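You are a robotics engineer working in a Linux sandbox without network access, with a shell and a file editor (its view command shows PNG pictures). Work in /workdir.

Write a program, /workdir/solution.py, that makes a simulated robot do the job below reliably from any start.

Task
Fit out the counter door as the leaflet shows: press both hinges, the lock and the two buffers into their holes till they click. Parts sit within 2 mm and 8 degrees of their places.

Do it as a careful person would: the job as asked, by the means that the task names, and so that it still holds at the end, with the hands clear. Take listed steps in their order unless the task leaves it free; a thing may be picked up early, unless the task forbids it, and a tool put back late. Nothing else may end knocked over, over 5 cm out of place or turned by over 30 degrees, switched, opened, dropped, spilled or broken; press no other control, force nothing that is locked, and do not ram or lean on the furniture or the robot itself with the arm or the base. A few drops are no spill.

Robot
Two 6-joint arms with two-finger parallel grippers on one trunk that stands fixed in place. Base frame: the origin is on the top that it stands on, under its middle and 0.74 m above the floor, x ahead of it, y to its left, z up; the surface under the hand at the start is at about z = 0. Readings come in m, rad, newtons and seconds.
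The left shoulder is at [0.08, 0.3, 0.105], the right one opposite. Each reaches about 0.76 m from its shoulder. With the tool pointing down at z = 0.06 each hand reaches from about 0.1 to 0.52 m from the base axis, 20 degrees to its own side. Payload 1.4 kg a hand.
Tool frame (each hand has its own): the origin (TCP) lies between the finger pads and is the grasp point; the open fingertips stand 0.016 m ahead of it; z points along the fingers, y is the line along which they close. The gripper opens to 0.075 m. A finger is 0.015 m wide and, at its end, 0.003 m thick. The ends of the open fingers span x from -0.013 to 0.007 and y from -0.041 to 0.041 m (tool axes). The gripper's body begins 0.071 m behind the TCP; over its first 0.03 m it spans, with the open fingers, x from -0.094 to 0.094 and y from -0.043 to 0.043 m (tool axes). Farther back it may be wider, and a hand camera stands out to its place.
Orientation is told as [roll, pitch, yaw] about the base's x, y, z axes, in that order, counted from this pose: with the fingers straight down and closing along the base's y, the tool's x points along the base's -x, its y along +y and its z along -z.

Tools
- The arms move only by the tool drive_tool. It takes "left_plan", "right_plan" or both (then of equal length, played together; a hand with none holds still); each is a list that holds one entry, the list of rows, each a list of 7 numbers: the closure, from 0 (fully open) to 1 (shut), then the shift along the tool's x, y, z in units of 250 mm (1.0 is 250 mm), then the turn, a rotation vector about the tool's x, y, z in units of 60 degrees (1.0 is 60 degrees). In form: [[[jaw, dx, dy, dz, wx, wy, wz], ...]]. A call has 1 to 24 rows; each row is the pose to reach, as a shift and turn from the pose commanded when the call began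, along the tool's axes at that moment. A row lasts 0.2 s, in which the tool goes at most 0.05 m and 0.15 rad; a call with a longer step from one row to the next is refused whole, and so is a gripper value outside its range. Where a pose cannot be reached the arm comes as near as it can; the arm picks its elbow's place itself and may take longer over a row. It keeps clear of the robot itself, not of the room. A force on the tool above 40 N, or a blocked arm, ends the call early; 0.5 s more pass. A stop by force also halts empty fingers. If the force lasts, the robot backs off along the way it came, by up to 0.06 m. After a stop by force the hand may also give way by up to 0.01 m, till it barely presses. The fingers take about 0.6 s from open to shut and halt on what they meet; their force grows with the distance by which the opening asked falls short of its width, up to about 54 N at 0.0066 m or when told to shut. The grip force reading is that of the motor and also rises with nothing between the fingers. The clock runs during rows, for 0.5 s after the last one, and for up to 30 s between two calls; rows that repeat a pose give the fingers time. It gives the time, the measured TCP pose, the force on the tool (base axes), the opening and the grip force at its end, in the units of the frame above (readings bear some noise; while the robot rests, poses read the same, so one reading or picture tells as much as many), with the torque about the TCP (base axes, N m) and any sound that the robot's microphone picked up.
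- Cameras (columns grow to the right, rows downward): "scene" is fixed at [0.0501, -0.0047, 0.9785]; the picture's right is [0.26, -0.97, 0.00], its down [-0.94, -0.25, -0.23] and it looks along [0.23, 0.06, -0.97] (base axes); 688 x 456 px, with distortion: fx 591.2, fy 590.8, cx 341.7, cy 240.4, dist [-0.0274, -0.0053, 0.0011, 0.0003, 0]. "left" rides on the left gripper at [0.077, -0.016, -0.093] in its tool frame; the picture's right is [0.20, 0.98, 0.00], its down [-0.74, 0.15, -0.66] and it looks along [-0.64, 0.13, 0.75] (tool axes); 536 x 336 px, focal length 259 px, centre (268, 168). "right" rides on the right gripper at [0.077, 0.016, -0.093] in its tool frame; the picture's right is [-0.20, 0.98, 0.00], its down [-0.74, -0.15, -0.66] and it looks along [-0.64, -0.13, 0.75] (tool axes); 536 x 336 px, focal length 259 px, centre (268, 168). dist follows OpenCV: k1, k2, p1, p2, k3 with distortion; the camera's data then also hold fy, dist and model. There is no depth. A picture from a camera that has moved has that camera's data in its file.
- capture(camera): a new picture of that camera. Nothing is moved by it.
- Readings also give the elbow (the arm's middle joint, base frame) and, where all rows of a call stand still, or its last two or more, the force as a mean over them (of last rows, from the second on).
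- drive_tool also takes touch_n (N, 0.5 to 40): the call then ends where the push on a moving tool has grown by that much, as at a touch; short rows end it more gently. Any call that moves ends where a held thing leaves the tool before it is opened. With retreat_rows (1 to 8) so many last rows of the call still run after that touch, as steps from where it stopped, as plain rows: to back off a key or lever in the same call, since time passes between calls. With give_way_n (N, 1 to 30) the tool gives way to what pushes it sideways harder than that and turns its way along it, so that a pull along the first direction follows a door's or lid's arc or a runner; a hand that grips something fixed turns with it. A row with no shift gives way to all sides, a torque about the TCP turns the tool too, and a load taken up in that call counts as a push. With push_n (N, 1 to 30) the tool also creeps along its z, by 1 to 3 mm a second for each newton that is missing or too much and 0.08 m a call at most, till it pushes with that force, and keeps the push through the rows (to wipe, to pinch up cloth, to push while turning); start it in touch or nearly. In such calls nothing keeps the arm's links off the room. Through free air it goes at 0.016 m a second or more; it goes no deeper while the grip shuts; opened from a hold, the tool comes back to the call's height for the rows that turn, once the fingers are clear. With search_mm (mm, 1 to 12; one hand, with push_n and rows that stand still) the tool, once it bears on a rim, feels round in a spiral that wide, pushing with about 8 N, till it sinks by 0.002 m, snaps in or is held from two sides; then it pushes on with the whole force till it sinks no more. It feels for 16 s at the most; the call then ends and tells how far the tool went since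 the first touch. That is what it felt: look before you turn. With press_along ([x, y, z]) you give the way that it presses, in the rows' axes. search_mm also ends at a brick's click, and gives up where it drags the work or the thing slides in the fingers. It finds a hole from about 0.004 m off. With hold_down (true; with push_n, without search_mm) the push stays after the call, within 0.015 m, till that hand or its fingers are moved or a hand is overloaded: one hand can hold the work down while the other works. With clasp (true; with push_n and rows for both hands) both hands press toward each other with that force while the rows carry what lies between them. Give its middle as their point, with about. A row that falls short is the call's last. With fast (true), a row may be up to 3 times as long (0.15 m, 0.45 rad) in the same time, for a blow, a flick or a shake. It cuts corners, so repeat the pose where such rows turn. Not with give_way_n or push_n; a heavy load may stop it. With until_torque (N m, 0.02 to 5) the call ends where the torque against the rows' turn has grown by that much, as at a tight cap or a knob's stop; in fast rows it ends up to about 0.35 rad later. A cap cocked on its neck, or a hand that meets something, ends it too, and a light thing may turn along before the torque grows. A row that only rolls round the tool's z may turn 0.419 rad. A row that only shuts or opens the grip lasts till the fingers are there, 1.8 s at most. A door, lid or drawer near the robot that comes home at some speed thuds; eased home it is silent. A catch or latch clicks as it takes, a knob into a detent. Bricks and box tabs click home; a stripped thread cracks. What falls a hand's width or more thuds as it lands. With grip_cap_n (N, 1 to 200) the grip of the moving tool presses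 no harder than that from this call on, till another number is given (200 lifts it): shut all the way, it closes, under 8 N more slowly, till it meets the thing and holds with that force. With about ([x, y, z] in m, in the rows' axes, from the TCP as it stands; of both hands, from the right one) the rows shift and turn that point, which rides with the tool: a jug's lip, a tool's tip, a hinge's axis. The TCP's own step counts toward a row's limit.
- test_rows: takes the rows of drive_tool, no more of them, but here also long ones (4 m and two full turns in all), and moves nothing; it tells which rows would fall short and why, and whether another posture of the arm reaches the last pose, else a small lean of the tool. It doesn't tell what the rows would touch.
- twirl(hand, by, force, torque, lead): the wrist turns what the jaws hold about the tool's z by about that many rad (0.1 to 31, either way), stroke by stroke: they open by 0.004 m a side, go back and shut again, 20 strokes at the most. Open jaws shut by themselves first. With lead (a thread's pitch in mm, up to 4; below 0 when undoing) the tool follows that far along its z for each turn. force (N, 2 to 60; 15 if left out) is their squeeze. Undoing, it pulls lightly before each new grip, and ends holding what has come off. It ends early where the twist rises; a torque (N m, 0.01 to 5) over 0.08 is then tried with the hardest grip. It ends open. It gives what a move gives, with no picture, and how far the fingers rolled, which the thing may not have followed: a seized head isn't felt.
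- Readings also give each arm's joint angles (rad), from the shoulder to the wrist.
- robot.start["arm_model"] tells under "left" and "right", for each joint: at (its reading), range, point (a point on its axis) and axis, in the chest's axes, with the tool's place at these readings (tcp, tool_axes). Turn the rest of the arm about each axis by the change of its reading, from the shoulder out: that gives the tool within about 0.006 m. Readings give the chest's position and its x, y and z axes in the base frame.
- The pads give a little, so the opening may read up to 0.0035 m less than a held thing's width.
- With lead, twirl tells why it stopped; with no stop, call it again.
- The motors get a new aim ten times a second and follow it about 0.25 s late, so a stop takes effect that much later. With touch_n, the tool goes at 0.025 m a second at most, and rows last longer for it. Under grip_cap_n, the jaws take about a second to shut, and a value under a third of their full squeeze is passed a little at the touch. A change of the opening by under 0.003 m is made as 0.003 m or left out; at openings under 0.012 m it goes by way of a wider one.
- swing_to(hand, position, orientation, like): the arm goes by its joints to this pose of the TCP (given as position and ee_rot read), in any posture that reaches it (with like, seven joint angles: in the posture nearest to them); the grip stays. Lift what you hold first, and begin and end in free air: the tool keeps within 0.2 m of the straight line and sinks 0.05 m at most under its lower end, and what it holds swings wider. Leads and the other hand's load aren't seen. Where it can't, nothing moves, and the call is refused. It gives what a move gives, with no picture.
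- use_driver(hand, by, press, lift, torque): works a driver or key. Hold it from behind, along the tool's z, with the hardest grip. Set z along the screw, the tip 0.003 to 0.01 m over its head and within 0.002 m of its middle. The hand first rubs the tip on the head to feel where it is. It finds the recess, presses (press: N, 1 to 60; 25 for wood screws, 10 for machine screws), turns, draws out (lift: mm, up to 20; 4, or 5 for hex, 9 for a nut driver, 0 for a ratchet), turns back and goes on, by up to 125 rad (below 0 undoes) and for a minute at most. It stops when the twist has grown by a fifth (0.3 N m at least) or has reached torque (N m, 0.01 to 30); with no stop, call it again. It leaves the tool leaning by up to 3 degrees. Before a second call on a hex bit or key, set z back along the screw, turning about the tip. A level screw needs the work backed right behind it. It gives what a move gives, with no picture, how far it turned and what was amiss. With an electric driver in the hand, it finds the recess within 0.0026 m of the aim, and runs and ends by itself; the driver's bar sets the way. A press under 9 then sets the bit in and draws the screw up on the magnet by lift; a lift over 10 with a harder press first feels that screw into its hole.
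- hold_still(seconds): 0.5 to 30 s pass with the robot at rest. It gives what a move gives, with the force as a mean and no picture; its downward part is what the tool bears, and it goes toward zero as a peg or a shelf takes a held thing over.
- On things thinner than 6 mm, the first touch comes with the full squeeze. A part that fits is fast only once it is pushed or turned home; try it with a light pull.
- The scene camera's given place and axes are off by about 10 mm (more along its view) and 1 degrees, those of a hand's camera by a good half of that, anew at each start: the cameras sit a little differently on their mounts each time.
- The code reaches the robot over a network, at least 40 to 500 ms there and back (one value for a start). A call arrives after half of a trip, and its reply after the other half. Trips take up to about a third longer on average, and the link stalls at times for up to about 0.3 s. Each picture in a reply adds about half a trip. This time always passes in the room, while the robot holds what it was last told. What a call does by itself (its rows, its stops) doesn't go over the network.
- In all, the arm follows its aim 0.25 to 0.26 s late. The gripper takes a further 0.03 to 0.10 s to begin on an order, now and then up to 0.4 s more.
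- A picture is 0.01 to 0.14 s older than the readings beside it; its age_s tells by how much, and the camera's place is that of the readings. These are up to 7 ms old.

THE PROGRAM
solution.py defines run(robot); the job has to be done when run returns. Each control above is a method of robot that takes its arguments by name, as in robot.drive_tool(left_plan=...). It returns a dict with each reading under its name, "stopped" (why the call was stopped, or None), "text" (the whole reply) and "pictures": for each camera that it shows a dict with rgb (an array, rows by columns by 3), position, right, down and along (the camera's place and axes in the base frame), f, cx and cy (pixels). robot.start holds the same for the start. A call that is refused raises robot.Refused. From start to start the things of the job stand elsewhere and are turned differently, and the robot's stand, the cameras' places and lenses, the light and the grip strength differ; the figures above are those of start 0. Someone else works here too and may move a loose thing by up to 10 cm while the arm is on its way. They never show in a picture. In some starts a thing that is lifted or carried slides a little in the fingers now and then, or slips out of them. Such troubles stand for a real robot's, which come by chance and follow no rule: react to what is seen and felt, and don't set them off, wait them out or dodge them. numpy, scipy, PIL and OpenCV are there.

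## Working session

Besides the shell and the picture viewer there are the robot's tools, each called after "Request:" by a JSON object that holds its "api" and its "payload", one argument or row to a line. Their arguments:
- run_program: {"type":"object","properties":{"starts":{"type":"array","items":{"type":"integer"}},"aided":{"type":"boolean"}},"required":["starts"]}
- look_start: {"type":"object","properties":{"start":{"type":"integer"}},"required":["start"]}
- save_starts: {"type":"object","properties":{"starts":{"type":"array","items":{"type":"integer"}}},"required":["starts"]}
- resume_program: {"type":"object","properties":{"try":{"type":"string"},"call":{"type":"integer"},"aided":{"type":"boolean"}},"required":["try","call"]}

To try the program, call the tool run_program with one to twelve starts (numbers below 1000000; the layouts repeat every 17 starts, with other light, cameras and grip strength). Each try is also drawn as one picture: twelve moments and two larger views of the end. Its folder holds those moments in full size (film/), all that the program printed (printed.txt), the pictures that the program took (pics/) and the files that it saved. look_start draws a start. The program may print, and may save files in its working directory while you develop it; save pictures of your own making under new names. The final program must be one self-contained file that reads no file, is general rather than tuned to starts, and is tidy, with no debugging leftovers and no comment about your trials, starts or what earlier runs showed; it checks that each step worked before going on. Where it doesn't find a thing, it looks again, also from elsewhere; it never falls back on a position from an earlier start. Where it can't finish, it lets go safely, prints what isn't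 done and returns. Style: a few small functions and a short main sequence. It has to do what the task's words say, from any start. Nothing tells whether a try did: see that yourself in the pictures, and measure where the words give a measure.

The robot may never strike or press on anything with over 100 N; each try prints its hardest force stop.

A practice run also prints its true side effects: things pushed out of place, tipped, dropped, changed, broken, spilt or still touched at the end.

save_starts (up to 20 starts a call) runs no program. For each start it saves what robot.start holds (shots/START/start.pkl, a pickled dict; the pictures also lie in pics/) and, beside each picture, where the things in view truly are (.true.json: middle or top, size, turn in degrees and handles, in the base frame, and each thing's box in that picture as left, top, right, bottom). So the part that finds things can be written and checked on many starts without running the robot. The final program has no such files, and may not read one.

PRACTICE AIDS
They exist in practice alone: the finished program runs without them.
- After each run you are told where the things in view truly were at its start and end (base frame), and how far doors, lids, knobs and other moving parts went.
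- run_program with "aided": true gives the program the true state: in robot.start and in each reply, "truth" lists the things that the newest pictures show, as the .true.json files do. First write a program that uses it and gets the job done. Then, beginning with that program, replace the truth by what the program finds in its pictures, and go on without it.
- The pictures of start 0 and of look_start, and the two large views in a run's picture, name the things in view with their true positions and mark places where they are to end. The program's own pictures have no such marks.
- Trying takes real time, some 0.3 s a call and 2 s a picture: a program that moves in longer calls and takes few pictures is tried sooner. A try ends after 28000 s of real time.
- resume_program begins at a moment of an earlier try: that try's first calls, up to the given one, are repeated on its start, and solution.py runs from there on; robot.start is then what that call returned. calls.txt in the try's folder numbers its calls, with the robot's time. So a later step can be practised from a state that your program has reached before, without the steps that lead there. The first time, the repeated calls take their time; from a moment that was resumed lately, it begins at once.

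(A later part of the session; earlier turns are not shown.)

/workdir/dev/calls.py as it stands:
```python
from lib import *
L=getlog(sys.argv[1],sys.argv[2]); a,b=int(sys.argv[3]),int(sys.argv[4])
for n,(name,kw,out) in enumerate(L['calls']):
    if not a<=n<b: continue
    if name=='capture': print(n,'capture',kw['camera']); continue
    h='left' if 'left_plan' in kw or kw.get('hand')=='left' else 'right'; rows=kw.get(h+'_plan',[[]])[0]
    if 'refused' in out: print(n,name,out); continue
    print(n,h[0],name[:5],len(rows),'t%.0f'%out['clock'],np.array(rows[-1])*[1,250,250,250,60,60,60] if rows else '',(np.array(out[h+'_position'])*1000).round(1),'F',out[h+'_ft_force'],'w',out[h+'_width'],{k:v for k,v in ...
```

```bash
cd /workdir; cut -c1-210 runs/018_start7/log.txt
```

```text
71 t181   peak hinge [0.352 0.216 0.028] 0.27
71 t181   peak hinge [ 0.368 -0.292  0.028] 0.27
79 t215   inspect hinge [0.36  0.223 0.047] tilt 0 0.67 [  0.6   0.6   0.8 162.7 208.4 158.3]
79 t215   peak hinge [ 0.368 -0.292  0.028] 0.27
87 t247   inspect hinge [ 0.371 -0.297  0.046] tilt 0 0.54 [  0.5   0.4   0.7 162.4 209.4 143.3]
87 t247   peak lock [ 0.284 -0.272  0.028] 0.61
93 t273   inspect lock [ 0.283 -0.278  0.017] tilt 0 0.47 [  0.4   0.4   0.5 159.7 153.5 135. ]
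102 t303   peak lock [ 0.284 -0.276  0.028] 0.67
109 t320   inspect lock [ 0.282 -0.278  0.017] tilt 0 0.42 [  0.4   0.4   0.3 158.4 150.1 157.7]
118 t348   peak lock [ 0.284 -0.276  0.028] 0.63
125 t364   inspect lock [ 0.282 -0.278  0.018] tilt 0 0.45 [  0.4   0.5   0.4 161.2 151.9 151.1]
125 t364   peak buffer [0.236 0.34  0.01 ] 0.67
125 t364   peak buffer [ 0.284 -0.336  0.028] 0.58
125 t364   peak buffer [ 0.06  -0.004  0.01 ] 0.35
125 t364   peak buffer [ 0.328 -0.048  0.028] 0.33
133 t398   inspect buffer [0.234 0.34  0.009] tilt 90 0.81 [ 0.7  0.8  0.7 52.7 53.9 51.8]
133 t398   peak buffer [ 0.284 -0.336  0.028] 0.58
133 t398   peak buffer [ 0.06  -0.004  0.01 ] 0.35
133 t398   peak buffer [ 0.328 -0.048  0.028] 0.33
142 t429   inspect buffer [ 0.281 -0.334  0.02 ] tilt 0 0.78 [ 0.7  0.7  0.7 58.7 61.5 65.7]
142 t429 plan hinge
142 t429 pick hinge right cost 2.2 tilts 0 0 0.032
145 t436   see part 0.64 [ 0.593  0.137 -0.009]
146 t440   there [-0.246 -0.033 -0.216 -0.571  0.28   0.153] [0.0, -0.3, 0.7]
150 t445   in hand 0.48 [ 0.  -0.   0.   1.  -0.2  0.8] 0.52 [ 0.1 -2.8 -0.   2.4 -0.2  2.6] 0.0173
152 t450   in hand 0.18 [ 0.   0.  -0.   1.9 -0.2  1.6] 0.35 [ 0.2  0.7  0.   3.5 -0.1  4.3] 0.0173
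152 t450   door 0.76 125 [-0.679 -0.589 -0.302]
152 t450   fit [-0.  -0.2 -0.1  1.   0.2 29. ]
154 t456   in hand 0.19 [ 0.   0.   0.   1.9 -0.2  1.6] 0.32 [ 0.2  0.9  0.   3.6 -0.1  4.3] 0.0173
154 t456   door 0.71 110 [-0.616 -0.211 -0.246]
154 t456   fit [-0.   0.1 -0.  -1.2  0.6 19. ]
159 t475   light [-0.7 -0.1 -0.2 -0.4 -1.8  7. ] F[0.0, 0.8, 7.7] 
160 t475   in hand 0.17 [ 0.  -0.   0.   1.9 -0.1  1.6] 0.39 [ 0.2  4.1  0.1  1.1 -0.2  5. ] 0.0173
160 t475   door 0.76 97 [-0.2 -1.1 -0.3]
160 t475   fit [-0.7 -0.1  0.   0.7 -1.4  7. ]
161 t479     !  snap
162 t480   firm [-0.9 -1.  -0.1  0.9 -0.3  5.4] F[3.1, -0.6, 30.5] heard: snap
172 t503   home? True (np.float64(0.448577091901515), np.float32(552.40173))
172 t503 plan hinge
172 t503 pick hinge left cost 2.5 tilts -0 0 0.032
178 t517   see part 0.69 [-0.494 -0.034 -0.016]
180 t526   there [ 0.172 -0.061  0.004  0.068 -0.095  0.672] [0.2, -0.2, 1.1]
184 t531   in hand 0.55 [ 0.014 -0.011  0.005  0.12  -0.137  0.112] 0.59 [-0.   0.1 -0.  -1.2 -0.1  1.6] 0.0173
186 t537   in hand 0.41 [-0.001 -0.023 -0.009  0.179  0.     0.161] 0.39 [ 0.1 -2.   0.  -1.4 -0.2  5.3] 0.0173
186 t537   door 0.82 145 [0.714 0.128 0.024]
186 t537   fit [-0.4  0.1  0.1  1.3 -1.9 30.5]
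190 t552   in hand 0.41 [ 0.001 -0.032 -0.004  0.16  -0.047  0.146] 0.51 [ 0.   0.1  0.  -1.3 -0.1  1.9] 0.0173
190 t552   door 0.83 126 [ 1.1 -0.2 -0. ]
190 t552   fit [ 0.  -0.1 -0.   1.1 -0.6 18.8]
195 t571   light [0.2 0.  0.  0.  1.2 9.5] F[0.6, -0.2, 7.3] 
196 t575     ! stopped in row 4 (left hand): it sank and bears again, or is held from two sides; the commanded pose is now the measured one 
197 t576   search [ 0.1  0.5 -0.2 -0.4  1.5  2.6] F[-0.2, 0.1, 5.6] the left tool went since the first touch: [-0.0003, 0.0003, -0.007] | stopped in row 4 (left hand): it sank and bears again, or is held from t
198 t576   in hand 0.47 [ 0.022 -0.032 -0.013  0.214 -0.132  0.185] 0.21 [-0.   0.1 -0.  -4.9  0.   6.9] 0.0173
198 t576   door 0.83 91 [ 0.767 -0.54  -0.103]
198 t576   fit [ 0.1  0.5 -0.1 -0.1  1.2  2.6]
199 t580     !  snap
200 t580   firm [-0.4  1.7 -0.  -0.8  1.3  1.1] F[3.2, 0.4, 29.3] heard: snap
208 t599   home? True (np.float64(0.5295962461179761), np.float32(559.9862))
208 t599 plan lock
208 t599 pick lock right cost 4.3 tilts 0 0 0.053
212 t611   see part 0.56 [-0.1  1.7 -1.2]
213 t613     ! stopped in row 7 (right hand): the force on the tool changed by as much as was asked; the commanded pose now lies on the row's line, as far along as the tool got 
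214 t614 Trying again: the fingers met something by the lock
222 t631   inspect lock [ 0.283 -0.278  0.017] tilt 0 0.48 [  0.4   0.5   0.5 128.4 148.2 119.8]
232 t662   peak lock [ 0.284 -0.272  0.028] 0.67
238 t676   inspect lock [ 0.283 -0.277  0.018] tilt 0 0.47 [  0.5   0.5   0.5 160.3 133.9 153.5]
238 t676 plan lock
238 t676 pick lock right cost 4.8 tilts 0 0 0.053
242 t694   see part 0.43 [-0.144  0.314 -0.023]
243 t697   there [-0.191  0.116  0.079  0.197  0.539 -0.866] [0.1, -0.8, 1.0]
247 t702   in hand 0.38 [ 0.001 -0.006 -0.001  0.699 -0.229  0.585] 0.35 [-0.   3.5  0.1  1.8  0.1 -1.1] 0.0391
249 t707   in hand 0.40 [ 0.008 -0.001 -0.02   0.502 -0.175  0.423] 0.36 [-0.  -0.3 -0.   1.3  0.2 -1.3] 0.0391
249 t707   door 0.60 93 [-1.9  1.  -0.2]
249 t707   fit [ 0.   0.  -0.2 -1.  -2.4 32. ]
253 t723   in hand 0.39 [ 0.008  0.    -0.018  0.499 -0.196  0.421] 0.35 [-0.  -0.3 -0.   1.3  0.1 -1.3] 0.0391
253 t723   door 0.62 74 [-2.1  1.7 -0.3]
253 t723   fit [-0.2  0.  -0.1 -0.7 -0.8 22.6]
258 t742   light [-0.5  0.1  0.  -1.1 -0.7  6.9] F[0.8, 0.1, -0.1] 
259 t742   in hand 0.42 [ 0.008  0.    -0.019  0.515 -0.203  0.434] 0.31 [-0.   5.4  0.   2.3  0.  -2.1] 0.0391
259 t742   door 0.73 48 [-2.4  1.9 -0.2]
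259 t742   fit [-0.5  0.1 -0.  -1.3 -1.   6.8]
260 t746     !  snap
261 t747   firm [-2.2 -1.2  0.  -0.7 -0.8 -1.3] F[0.6, 0.0, 27.5] heard: snap
263 t751   home? False (0.0, 0)
269 t764   inspect lock [ 0.334 -0.047  0.015] tilt 0 0.54 [  0.4   0.5   0.5 113.3 111.7 119.9]
269 t764 plan buffer
269 t764 pick buffer right cost 6.2 tilts 0 0 0.030
273 t788   see part 0.67 [ 0.9 -0.6 -0. ]
274 t790   there [-0.009  0.075 -0.316  0.166 -0.221 -0.335] [1.1, 0.7, 1.3]
278 t796   in hand 0.50 [ 0.    -0.002 -0.     0.585 -0.001  0.495] 0.40 [  0.  -33.1  -0.    5.4  -0.1   4.1] 0.0142
281 t803   in hand 0.53 [ 0.002 -0.002 -0.     0.637 -0.046  0.537] 0.21 [  0.  -38.9  -0.    1.3  -0.   12.1] 0.0142
281 t803   door 0.68 51 [-1.5  1.3  0. ]
281 t803   fit [ 0.4 -0.1 -0.3  0.5  3.2 26.4]
284 t814   in hand 0.54 [ 0.002 -0.001  0.     0.578 -0.065  0.487] 0.34 [  0.  -35.8  -0.    4.8  -0.2   6.1] 0.0149
284 t814   door 0.71 40 [-1.2  1.3 -0.2]
284 t814   fit [-0.   0.1  0.1  0.2  0.1 15.9]
288 t828   light [0.2 0.4 0.  0.2 0.4 5.7] F[2.2, 1.1, 5.2] 
290 t846   search [-0.4  1.8 -0.6  0.5 -0.5 -1.2] F[-1.4, -5.2, 7.0] the right tool went since the first touch: [0.0001, -0.0005, -0.0001]
291 t846   in hand 0.60 [ 0.004 -0.     0.     0.516 -0.15   0.431] 0.42 [  0.  -35.9  -0.    5.7  -0.1   4.3] 0.0149
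291 t846   door 0.71 29 [-3.1  1.8 -0.1]
291 t846   fit [-0.4  1.8 -0.7  0.   1.4 -1.2]
292 t850     !  snap
293 t851   firm [-1.7  4.5 -0.8  0.6 -0.5 -2.7] F[-0.9, -5.5, 25.0] heard: snap
296 t861   home? False (0.0, 0)
302 t874   inspect buffer [0.34  0.09  0.019] tilt 0 0.88 [ 0.8  0.8  0.8 76.1 60.  60.7]
302 t874 plan buffer
302 t874 pick buffer left cost 11.1 tilts 38 -52 0.030
305 t884   see part 0.78 [ 0.6   -0.019  0.065]
309 t902   there [ 0.2 -0.7  0.8 -6.3 -5.7 -4. ] [-0.2, 0.4, -1.2]
309 t902 Trying again: the fingers did not get round the buffer
319 t923   inspect buffer [0.233 0.338 0.01 ] tilt 89 0.83 [ 0.7  0.8  0.8 56.1 60.5 55.6]
319 t923 plan buffer
319 t923 pick buffer left cost 11.0 tilts 37 -52 0.030
322 t931   see part 0.77 [1.5 0.1 0.2]
323 t934   there [-0.209 -0.458  0.137 -0.523  0.121 -0.51 ] [-0.1, 0.1, 0.9]
327 t939   in hand 0.52 [ 0.006  0.    -0.002  0.043 -0.125  0.038] 0.63 [-0.1 -3.3  0.  -4.   0.1  6.6] 0.014
330 t947   in hand 0.55 [ 0.007  0.    -0.002 -0.052 -0.174 -0.041] 0.60 [-0.1 -3.4  0.  -4.2  0.1  6.6] 0.014
330 t947   door 0.66 51 [ 1.4  4.1 -0.5]
330 t947   fit [ 0.3 -0.3 -0.   3.1 -3.3 26.6]
334 t963   in hand 0.47 [ 0.003  0.001 -0.002 -0.015 -0.051 -0.013] 0.51 [-0.  -0.2  0.  -4.3  0.1  6.6] 0.0148
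334 t963   door 0.64 50 [ 1.5  3.3 -0.5]
334 t963   fit [ 0.2 -0.1  0.2  0.7  0.8 17.7]
339 t982   light [-0.9  0.1 -0.1  0.3 -0.3  8.2] F[3.6, -0.4, 5.7] 
340 t990     ! stopped in row 4 (left hand): it sank and bears again, or is held from two sides; the commanded pose is now the measured one 
341 t990   search [-3.9 -0.  -0.5  0.5 -3.2  1.2] F[-0.2, -1.4, 1.1] the left tool went since the first touch: [-0.0014, -0.002, -0.0075] | stopped in row 4 (left hand): it sank and bears again, or is held from
342 t990   in hand 0.53 [ 0.001  0.    -0.    -0.064 -0.016 -0.051] 0.34 [ 0.  42.   0.  -8.3 -0.   6.7] 0.0148
342 t990   door 0.38 37 [ 0.404  0.107 -0.257]
342 t990   fit [-4.   0.  -0.2 -0.1  0.2  1. ]
353 t1016   inspect buffer [ 0.339 -0.186  0.02 ] tilt 0 0.74 [ 0.7  0.7  0.6 61.5 59.  59.7]
356 t1026   door 0.75 34 [-2.9 -0.1 -0.1]
361 t1049     !  snap
362 t1050   press right 0.0 tilt 20 [-1.  -1.9  0.7 -0.1  0.6  1.1] F[-7.2, -3.0, 30.4] heard: snap
363 t1052   home? False (0.0, 0)
370 t1068   inspect buffer [ 0.339 -0.184  0.019] tilt 0 0.73 [ 0.6  0.7  0.6 64.4 64.  60.7]
373 t1081 cpu 157 s, pictures 115
```

View /workdir/runs/018_start7/film.png

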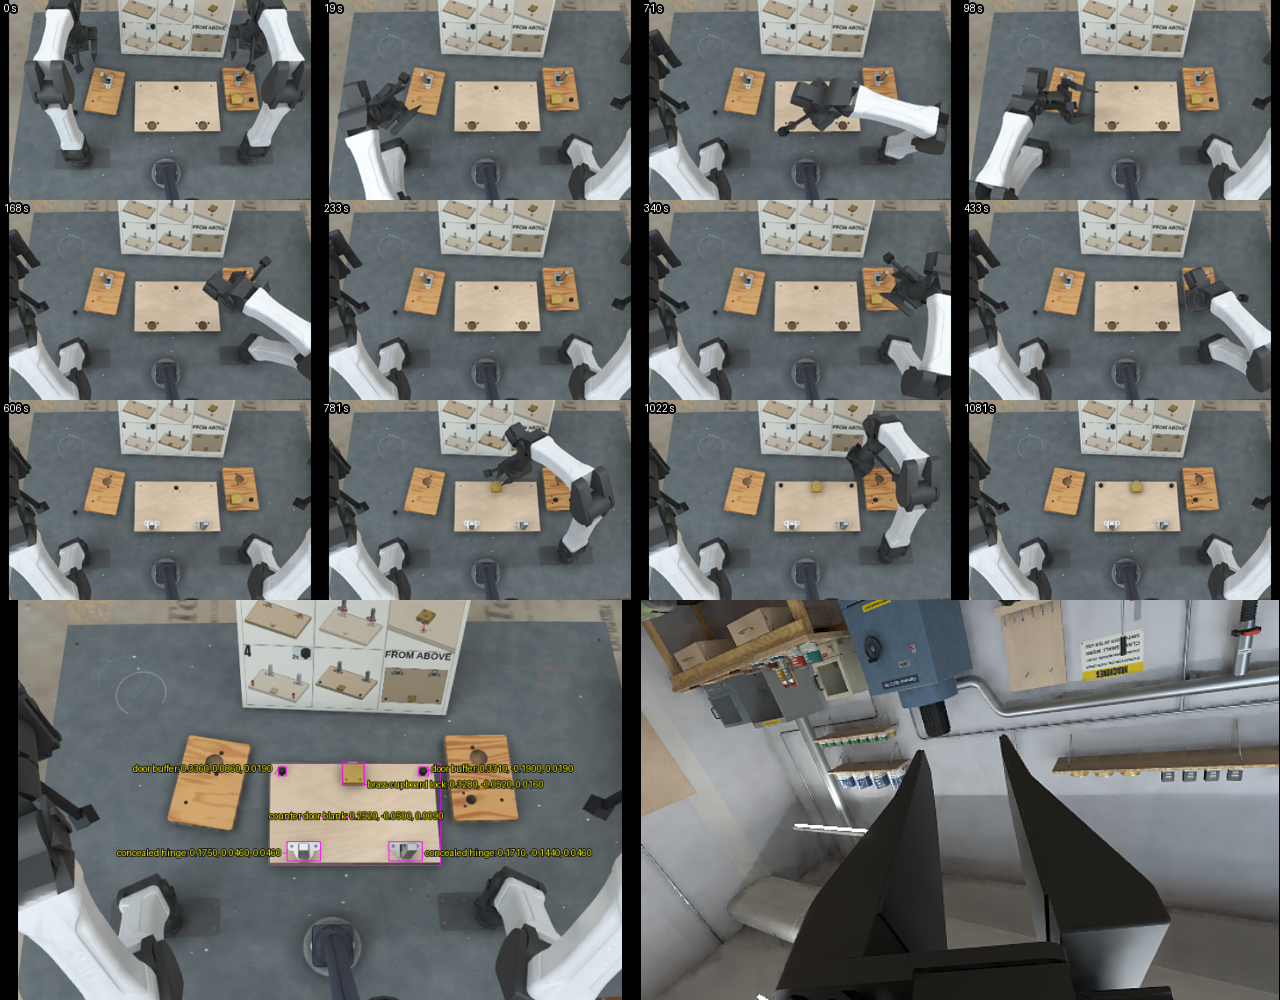

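```bash
cd /workdir; grep -v "peak" runs/018_start2/log.txt | cut -c1-150 | grep -v "in hand" | sed 's/np.float..//g' | head -150
```

```text
81 t246   inspect hinge [ 0.327 -0.228  0.047] tilt 0 0.72 [  0.7   0.6   0.7 182.7 172.7 211.7]
89 t281   inspect hinge [0.38  0.274 0.047] tilt 0 0.56 [  0.5   0.5   0.7 174.7 212.1 162.9]
98 t320   inspect lock [ 0.321 -0.301  0.016] tilt 0 0.55 [  0.5   0.5   0.4 134.3 146.6 142.2]
105 t361   inspect buffer [0.284 0.39  0.008] tilt 59 0.45 [ 0.3  0.5  0.5 55.  54.8 64.3]
114 t388   inspect buffer [ 0.391 -0.18   0.008] tilt 91 0.66 [ 0.6  0.8  0.4 34.9 52.9 58.9]
122 t418   inspect buffer [0.286 0.391 0.009] tilt 40 0.56 [ 0.6  0.6  0.3 55.8 67.7 58.2]
122 t418 plan hinge
122 t418 pick hinge right cost 2.9 tilts -15 -15 0.032
126 t431   see part 0.59 [-0.652 -0.345 -0.026]
129 t446   there [-0.049 -0.052  0.054 -0.271  0.025 -0.635] [0.0, 0.2, -0.1]
135 t458   door 0.81 115 [0.9 0.9 0.2]
135 t458   fit [-0.4 -0.2 -0.   3.1 -2.4 28.6]
139 t474   door 0.83 97 [0.4 1.1 0.1]
139 t474   fit [-0.2 -0.2 -0.1  2.3 -1.3 15.5]
143 t489   light [ 0.2  0.1 -0.1  0.3 -0.1 15.3] F[0.8, 0.9, 5.7] 
145 t508   search [ 0.7 -0.1 -0.7 -0.3 -0.2 15.3] F[-4.3, -4.6, 8.5] the right tool went since the first touch: [-0.0005, 0.0001, 0.0001]
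147 t514   twist [ 1.3  0.4 -1.9  0.5 -0.3 15.1] F[-1.8, -1.6, 7.3] 
148 t514   door 0.81 103 [0.851 0.662 0.009]
148 t514   fit [ 1.3  0.4 -1.8 -0.  -0.7 15.2]
150 t517   door 0.82 111 [1.1 1.6 0.3]
150 t517   fit [ 0.9 -0.  -1.9  1.9 -3.1 21.7]
154 t534   door 0.80 108 [0.6 0.9 0.2]
154 t534   fit [-0.1 -0.  -0.1 -0.8  0.1 18.9]
159 t554   light [ 0.1  0.1 -0.2 -0.2  0.1 15.5] F[1.7, -0.2, 5.8] 
161 t573   search [ 0.3 -0.3 -0.8 -1.  -0.5 15.5] F[-4.0, -4.0, 8.1] the right tool went since the first touch: [-0.0003, 0.0002, 0.0002]
163 t579   twist [ 1.1  0.3 -1.9 -0.2 -0.3 15.4] F[-0.7, -0.9, 7.6] 
164 t579   door 0.80 103 [0.9 0.8 0.1]
164 t579   fit [ 1.1  0.3 -2.  -0.  -0.7 15.1]
166 t581   door 0.82 110 [0.9 1.5 0.2]
166 t581   fit [ 0.7 -0.2 -2.   2.1 -3.1 22.2]
170 t598   door 0.80 111 [1.  0.9 0.1]
170 t598   fit [ 0.  -0.1  0.3 -2.8 -0.5 18.4]
173 t608   light [ 0.1  0.1 -0.2 -2.2 -0.2 15.2] F[1.0, 0.8, 7.2] 
175 t626   search [ 0.5 -0.1 -1.3 -2.1 -0.4 15.2] F[-1.6, -2.8, 8.0] the right tool went since the first touch: [-0.0004, 0.0001, 0.0002]
177 t632   twist [ 1.1  0.2 -2.2 -2.1 -0.9 15.4] F[-0.2, -0.5, 7.9] 
178 t632   door 0.80 105 [ 0.6  1.3 -0. ]
178 t632   fit [ 1.   0.3 -2.3 -1.8 -0.5 15.7]
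180 t635   door 0.82 113 [1.8 1.3 0.1]
180 t635   fit [ 0.6 -0.1 -2.3  0.8 -3.6 20.8]
184 t652   door 0.81 103 [1.5 0.3 0. ]
184 t652   fit [-0.1 -0.1  0.1  1.7 -0.4 17.8]
188 t667   light [-0.   0.2  0.1  2.1 -0.4  5.5] F[1.1, 0.8, 6.5] 
189 t667   door 0.82 93 [ 1.2  0.1 -0.1]
189 t667   fit [-0.   0.2  0.   2.2 -0.2  5.3]
190 t672     !  snap
191 t672   firm [ 2.2  2.5 -0.7 -0.1  1.4  2.8] F[-0.6, -1.6, 29.1] heard: snap
200 t694   home? True ((0.6170889446448927), (578.98804))
200 t694 plan hinge
200 t694 pick hinge left cost 2.9 tilts -15 -15 0.032
204 t705   see part 0.40 [ 0.038  0.044 -0.01 ]
208 t726   there [-0.1  0.1 -0.   0.4 -1.1  0.4] [-0.1, 0.7, -1.7]
214 t737   door 0.66 94 [ 0.135 -0.734  0.149]
214 t737   fit [-0.5  0.1  0.2 -1.5 -2.1 29.3]
216 t743   door 0.64 85 [-0.4 -1.2  0.2]
216 t743   fit [-0.1  0.1 -0.1 -0.7  0.1 18.6]
221 t763   light [ 0.7 -0.3 -0.1  1.3  3.  11. ] F[1.5, 0.1, 7.8] 
223 t782   search [ 1.4 -0.1 -0.1  0.5  3.2 10.8] F[-3.4, 1.1, 8.3] the left tool went since the first touch: [-0.0005, 0.0, 0.0]
225 t788   twist [ 2.1 -0.5 -0.5  0.5  3.  10.8] F[1.7, 1.2, 10.3] 
226 t788   door 0.63 80 [-0.081 -0.289  0.216]
226 t788   fit [ 2.  -0.5 -0.8  1.3  2.6 10.8]
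228 t791   door 0.65 81 [ 1.  -1.2  0.4]
228 t791   fit [ 1.6 -0.2 -0.8 -0.4 -0.9 13.6]
232 t808   door 0.65 88 [-0.004 -0.529  0.239]
232 t808   fit [-0.3  0.  -0.2  0.8  0.2 19.3]
236 t823   light [ 0.4 -0.3 -0.   0.5  1.8 11. ] F[0.8, -0.6, 7.4] 
237 t833     ! stopped in row 4 (left hand): it sank and bears again, or is held from two sides; the commanded pose is now the measured one 
238 t834   search [-0.1  0.8  0.5  1.  -0.4  1. ] F[-0.6, -0.8, 3.6] the left tool went since the first touch: [-0.0018, -0.001, -0.0101] | stopped in
239 t834   door 0.66 80 [-0.078 -0.71   0.187]
239 t834   fit [-0.031  0.754  0.53   0.755  0.169  0.868]
240 t838     !  snap
241 t840   firm [ 2.  -0.6  0.9  1.   1.6 -1.3] F[-1.5, 3.3, 28.8] heard: snap
250 t862   home? True ((0.4362707105850162), (580.8059))
250 t862 plan lock
250 t862 pick lock right cost 4.2 tilts 0 0 0.053
255 t880   see part 0.42 [ 1.2  2.8 -1.9]
256 t883     ! stopped in row 8 (right hand): the force on the tool changed by as much as was asked; the commanded pose now lies on the row's line, as
257 t884 Trying again: the fingers met something by the lock
267 t908   inspect lock [ 0.32  -0.299  0.017] tilt 4 0.59 [  0.6   0.5   0.6 161.7 141.9 127.7]
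267 t908 plan lock
267 t908 pick lock right cost 4.7 tilts 4 0 0.053
270 t935   see part 0.58 [ 0.572  0.331 -0.02 ]
272 t944   there [-0.14  -0.054 -0.279  0.225  0.149 -0.337] [-0.2, -0.1, -0.2]
278 t956   door 0.88 144 [ 0.833  0.307 -0.201]
278 t956   fit [ 0.7 -0.3  0.3  1.6  1.1 32.5]
282 t973   door 0.88 124 [0.494 0.289 0.09 ]
282 t973   fit [ 0.  -0.4  0.   1.1 -0.8 22. ]
287 t993   light [ 0.   0.4  0.1 -0.6 -0.7  8. ] F[0.3, 1.3, -0.1] 
288 t993   door 0.88 112 [ 1.1  0.5 -0.2]
288 t993   fit [ 0.   0.4  0.1 -0.4 -1.3  8.2]
290 t999   firm [-0.3  2.9 -0.4 -0.4 -1.   5.9] F[1.9, -3.4, 27.7] 
299 t1022   inspect lock [0.196 0.027 0.016] tilt 0 0.45 [  0.6   0.5   0.2 122.3  98.1  92.6]
316 t1087   inspect lock [0.196 0.025 0.02 ] tilt 0 0.36 [  0.3   0.3   0.4 129.1 144.1 145.9]
332 t1145   inspect lock [0.198 0.026 0.017] tilt 0 0.49 [  0.4   0.5   0.5 133.4 150.1 130.8]
336 t1174   door 0.73 58 [-2.8 -0.2  0. ]
341 t1198     !  snap
342 t1199   press left 0.0 tilt 10 [-1.   1.7  0.6 -7.5 -2.1 -0.8] F[-11.0, 6.5, 30.0] heard: snap
343 t1202   home? False (0.0, 0)
349 t1216   inspect lock [0.198 0.026 0.018] tilt 0 0.44 [  0.4   0.4   0.4 139.1 131.7 132.6]
364 t1269   inspect lock [0.198 0.026 0.018] tilt 0 0.47 [  0.5   0.4   0.5 140.5 135.  134.2]
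364 t1269 plan buffer
364 t1269 pick buffer left cost 5.4 tilts 25 -15 0.030
367 t1295   see part 0.38 [-0.2  1.1  0. ]
370 t1309   there [ 0.224  0.091 -0.2    0.63  -0.098  0.057] [-0.1, 0.0, -0.1]
376 t1320   door 0.72 72 [1.7 1.1 0.1]
376 t1320   fit [ 0.2  0.5  0.2 -3.9  0.  26.1]
379 t1331   door 0.72 62 [ 1.8  1.7 -0. ]
379 t1331   fit [-0.2  0.1  0.  -1.3 -0.7 15.9]
384 t1351   light [-0.7  0.5 -0.1 -2.4 -2.   5.3] F[-0.2, 0.6, 8.8] 
385 t1351   door 0.75 47 [ 1.2  1.5 -0. ]
385 t1351   fit [-0.7  0.5  0.  -2.1 -1.6  3.9]
387 t1357   firm [-2.1  1.2 -0.4 -4.7 -4.6  3.7] F[-5.2, 4.9, 30.6] 
395 t1374   inspect buffer [0.203 0.157 0.026] tilt 91 0.69 [ 0.6  0.7  0.7 65.3 52.4 52.3]
395 t1374 plan buffer
395 t1374 pick buffer left cost 9.0 tilts 39 -52 0.030
398 t1384   see part 0.72 [-0.3  1.1  0.1]
401 t1399   there [-0.082 -0.077 -0.139 -0.703  0.091 -0.774] [0.8, -1.1, 0.3]
407 t1411   door 0.48 65 [1.3 1.1 0.2]
407 t1411   fit [ 0.4  0.5  0.7 -1.5  1.4 26.5]
410 t1422   door 0.52 58 [1.9 1.2 0.4]
410 t1422   fit [ 5.9  0.1 -0.5  0.   3.   9.4]
414 t1437   light [-0.5  0.9 -0.1 -4.8 -1.1  9.1] F[-2.3, 1.0, 6.2] 
416 t1456   search [-5.6  6.   0.3 -5.8 -4.7  8.7] F[0.1, -0.6, 7.1] the left tool went since the first touch: [0.0019, 0.0005, -0.0011]
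417 t1456   door 0.15 62 [-0.495  0.1   -0.107]
417 t1456 Looking afresh: the door is not where it was
503 t1725   inspect buffer [0.138 0.167 0.009] tilt 89 0.71 [ 0.7  0.6  0.7 55.6 51.9 56.7]
511 t1753   inspect buffer [ 0.391 -0.181  0.008] tilt 90 0.71 [ 0.7  0.7  0.5 59.  38.4 53.5]
511 t1753 plan buffer
511 t1753 pick buffer left cost 8.0 tilts 37 -52 0.030
515 t1771   see part 0.65 [-0.424 -0.093 -0.004]
518 t1785   there [ 0.148 -0.193  0.033 -0.549 -0.747 -0.303] [-0.1, 0.4, 0.6]
524 t1797   door 0.39 66 [-0.242 -0.651 -0.031]
524 t1797   fit [ 0.2  0.3 -0.8  0.1 -0.7 27.7]
526 t1803   door 0.44 60 [-0.112 -0.151 -0.076]
526 t1803   fit [ 0.2  0.1 -0.3 -0.1 -0.4 15.6]
531 t1823   light [-0.6  0.1  0.3 -0.6 -0.8  2.3] F[-4.4, 2.8, 8.7] 
532 t1823   door 0.32 51 [-1.2 -0.3 -0.3]
532 t1823 Looking afresh: the door is not where it was
617 t2067   inspect buffer [ 0.392 -0.181  0.009] tilt 90 0.69 [ 0.7  0.6  0.6 48.4 39.3 54.3]
624 t2091   inspect buffer [ 0.238 -0.201  0.028] tilt 180 0.34 [ 0.4  0.3  0.3 58.  64.3 65.8]
633 t2119   inspect buffer [0.214 0.164 0.021] tilt 0 0.74 [ 0.7  0.7  0.6 64.2 58.5 65.5]
636 t2130   door 0.80 84 [ 1.1 -0.6  0.1]
639 t2143     !  snap
640 t2144   press left 0.0 tilt 10 [ 0.3 -1.5 -0.  -1.2  0.1  1.2] F[-3.1, 2.8, 30.5] heard: snap
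641 t2146   home? False (0.0, 0)
648 t2161   inspect buffer [0.215 0.163 0.019] tilt 0 0.76 [ 0.7  0.7  0.7 46.2 47.5 49. ]
648 t2161 plan buffer
648 t2161 pick buffer right cost 20.4 tilts -15 -90 0.036
653 t2178   see part 0.62 [0.304 0.806 0.074]
657 t2198   there [ 0.073  0.05  -0.033 -0.791 -0.141 -0.853] [0.3, 0.1, 0.1]
661 t2204   lay [ 0.282 -0.049  0.027] tilt 90
```

```bash
cd /workdir; grep -v "peak" runs/018_start2/log.txt | cut -c1-150 | grep -v "in hand" | sed 's/np.float..//g' | tail -n +151; cat dev/fits.py; grep "in hand" runs/018_start2/log.txt | head -8 | cut -c1-130
```

```text
664 t2213     ! stopped in row 6 (right hand): the force on the tool changed by as much as was asked; the commanded pose now lies on the row's line, a
673 t2232   inspect buffer [ 0.289 -0.045  0.027] tilt 90 0.85 [ 0.8  0.8  0.8 57.4 54.3 53.4]
673 t2232 plan buffer
673 t2232 pick buffer right cost 8.6 tilts 38 -52 0.030
677 t2246   see part 0.78 [-0.7  1.9  0.3]
681 t2265   there [ 0.6  0.6  0.4  4.3 -0.1 -4.1] [-0.8, -3.1, 4.6]
681 t2265 Trying again: the fingers did not get round the buffer
691 t2292   inspect buffer [ 0.29  -0.045  0.026] tilt 90 0.77 [ 0.8  0.7  0.6 59.1 52.7 57.2]
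691 t2292 plan buffer
691 t2292 pick buffer right cost 9.0 tilts 38 -52 0.030
694 t2301   see part 0.80 [-1.5  0.8  0.1]
698 t2321   there [ 0.6  0.7  0.5  3.6 -0.9 -4. ] [-0.2, -0.9, 5.4]
698 t2321 Trying again: the fingers did not get round the buffer
707 t2342   inspect buffer [ 0.29  -0.045  0.027] tilt 90 0.79 [ 0.8  0.7  0.7 51.6 57.7 56.4]
707 t2342 plan buffer
707 t2342 pick buffer right cost 9.5 tilts -51 39 0.030
710 t2349   see part 0.85 [-0.1  0.5 -1. ]
712 t2358   there [-0.108  0.262  0.224  0.148  0.053 -0.411] [0.6, -0.3, 1.0]
719 t2372   door 0.79 46 [-0.5  1.3  0. ]
719 t2372   fit [ 0.1 -0.4 -0.1  0.8  0.3 26.6]
723 t2389   door 0.80 39 [-0.1  1.6 -0. ]
723 t2389   fit [ 0.  -0.   0.  -0.4  0.5 14.8]
726 t2398   light [-1.1 -0.4  0.3  3.6 -0.8  7.8] F[-2.3, -1.0, 6.8] 
728 t2416 REFUSED swing_to it found no way there; nothing moved
728 t2416   search [-6.9 -2.9  2.3 -1.7  1.   1.7] F[-9.3, 1.2, 9.7] the right tool went since the first touch: [-0.0042, -0.0059, -0.0049] | the righ
729 t2416   door 0.77 38 [-0.795  0.059 -0.001]
729 t2416   fit [-6.9 -2.9  2.5 -0.3  0.5  1.7]
738 t2441   inspect buffer [ 0.196 -0.115  0.028] tilt 179 0.71 [ 0.6  0.7  0.6 66.6 65.2 66. ]
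738 t2441 plan buffer
738 t2441 pick buffer left cost 22.4 tilts -53 128 0.030
744 t2461   see part 0.36 [-2.  -1.8 -1.6]
748 t2481   there [  1.   -2.3  -1.  -11.9 -10.8  -1.3] [0.4, -0.9, 0.6]
748 t2481 Trying again: the fingers did not get round the buffer
758 t2508   inspect buffer [ 0.197 -0.113  0.028] tilt 179 0.81 [ 0.8  0.7  0.7 62.  64.1 53.7]
758 t2508 plan buffer
758 t2508 pick buffer right cost 21.1 tilts 44 -135 0.030
762 t2521   see part 0.79 [-1.8  1.5  0.2]
763 t2524     ! stopped in row 1 (right hand): the force on the tool changed by as much as was asked; the commanded pose now lies on the row's line, a
764 t2525 Trying again: the fingers met something by the buffer
773 t2546   inspect buffer [ 0.196 -0.114  0.022] tilt 0 0.87 [ 0.8  0.8  0.8 64.3 64.7 64.1]
777 t2558   door 0.87 76 [ 1.  -1.7  0. ]
780 t2571     !  snap
781 t2572   press right 0.0 tilt 10 [ 1.  -1.5 -0.1 -2.5 -1.1  0.7] F[-4.1, -3.2, 31.9] heard: snap
782 t2575   home? False (0.0, 0)
789 t2591   inspect buffer [ 0.196 -0.113  0.02 ] tilt 0 0.85 [ 0.8  0.8  0.7 61.5 64.5 60.8]
792 t2605 cpu 361 s, pictures 235
# usage: fits.py RUN START half call-range...   shows logged fits
from lib import *
f=f'/workdir/runs/{int(sys.argv[1]):03d}_start{sys.argv[2]}/log.pkl'; L=pickle.load(open(f,'rb')); half=int(sys.argv[3]); ims=[]
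R=[list(map(int,a.split('-'))) for a in sys.argv[4:]]
for N in L['notes']:
    if 'marks' not in N or not any(r[0]<=N['call']<=r[-1] for r in R): continue
    if (' door ' in N['text'])!=(half==0): continue
    for n,px,c in N['marks']:
        im=cv2.imdecode(list(L['calls'][n][2]['pictures'].values())[0]['rgb'],1)[:,:,::-1]; im=(255*(im/255.)**0.6).astype('u1'); o=np.zeros(2); sc=1
        if half: o=c.round()-half; sc=130/half; im=cv2.resize(cv2.warpAffine(im,np.array([[1,0,-o[0]],[0,1,-o[1]]],float),(2*half,2*half)),(260,260),interpolation=cv2.INTER_CUBIC)
        im=np.ascontiguousarray(im)
        for p in px: cv2.circle(im,tuple((((p-o+.5)*sc-.5)*16).astype(int)),10,(0,255,0),-1,16,4)
        w=N['text'].split(); ims.append(text(im,' '.join([w[0]]+w[2:5])))
montage(ims[:30],6 if half else 3,'../v/m.png'); print(len(ims))
133 t452   in hand 0.50 [ 0.057  0.009 -0.017 -0.32  -0.483 -0.264] 0.34 [ 0.1 -6.3 -0.1  4.4 -0.1 -2.7] 0.0143
135 t458   in hand 0.47 [ 0.041 -0.014 -0.011 -0.252 -0.466 -0.206] 0.37 [ 0.1  1.9 -0.   0.1 -0.1 -3.4] 0.0143
139 t474   in hand 0.29 [ 0.   0.  -0.   1.9 -0.2  1.6] 0.16 [-0.  -5.8  0.  10.7  0.2 -6.8] 0.0143
148 t514   in hand 0.28 [ 0.   0.  -0.   1.8 -0.2  1.5] 0.26 [-0.   0.2  0.   4.9  0.1 -2.9] 0.0143
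150 t517   in hand 0.24 [ 0.   0.  -0.   1.6 -0.2  1.3] 0.20 [ 0.   0.2  0.   6.2  0.1 -5. ] 0.0143
154 t534   in hand 0.23 [ 0.   0.  -0.   1.5 -0.2  1.3] 0.18 [-0.1 -2.9  0.   8.9  0.2 -6.5] 0.0143
164 t579   in hand 0.29 [ 0.   0.  -0.   1.9 -0.1  1.6] 0.27 [-0.   0.1  0.   5.   0.1 -2.6] 0.0143
166 t581   in hand 0.28 [ 0.   0.  -0.   1.9 -0.2  1.6] 0.20 [ 0.   0.3 -0.   6.   0.1 -4.8] 0.0143
```

```bash
cd /workdir/dev; python fits.py 18 2 90 126-190 && cp ../v/m.png ../v/a.png; python calls.py 18 2 136 147 | cut -c1-260
```

```text
14
136 r drive 23 t469 [ 1.   -0.69 -0.19 -1.29  0.16 -0.17  0.06] [366.5 -79.6  82.5] F [0.9, 0.1, -1.7] w 0.0143  
137 r drive 23 t474 [ 1.   -0.24 -0.26 -0.75  0.02 -0.12 -0.09] [366.1 -80.2  83.2] F [-0.2, 1.6, -0.5] w 0.0143  
138 capture right
139 r drive 23 t481 [ 1.   -0.36  0.58  4.22 -0.16  0.32 -0.03] [367.4 -79.1  83. ] F [0.8, 1.4, 0.1] w 0.0143  
140 r drive 23 t486 [ 1.   -0.53  0.16  0.27  0.02 -0.04 -0.08] [366.9 -77.9  83.1] F [0.6, 0.2, 1.2] w 0.0143  
141 r drive 8 t488 [ 1.  0. -0.  0. -0.  0.  0.] [366.8 -78.   82.8] F [0.8, 0.9, 5.7] w 0.0143 {'push_n': 5} 
142 r swing 0 t489  [366.7 -78.1  83. ] F [-0.1, 0.6, 0.8] w 0.0143 {'like': [0.62, 0.354, 0.0, 1.555, 1.065, 1.342, -0.965]} 
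143 r drive 4 t507 [ 1.  0.  0.  0. -0. -0. -0.] [365.7 -76.4  82.1] F [-4.3, -4.6, 8.5] w 0.0143 {'push_n': 10, 'search_mm': 4} ['the right tool went since the first touch: [-0.0005, 0.0001, 0.0001]']
144 r swing 0 t508  [366.  -77.1  83.1] F [0.2, -0.2, 1.2] w 0.0143 {'like': [0.628, 0.351, 0.0, 1.566, 1.052, 1.351, -0.948]} 
145 r drive 21 t513 [ 1.  0. -0.  0.  0. -0.  0.] [364.9 -77.7  82.4] F [-1.8, -1.6, 7.3] w 0.0143 {'push_n': 8} 
146 r swing 0 t514  [365.3 -78.4  83. ] F [0.7, 0.2, 0.7] w 0.0143 {'like': [0.627, 0.332, 0.0, 1.588, 1.03, 1.356, -0.93]} 
```

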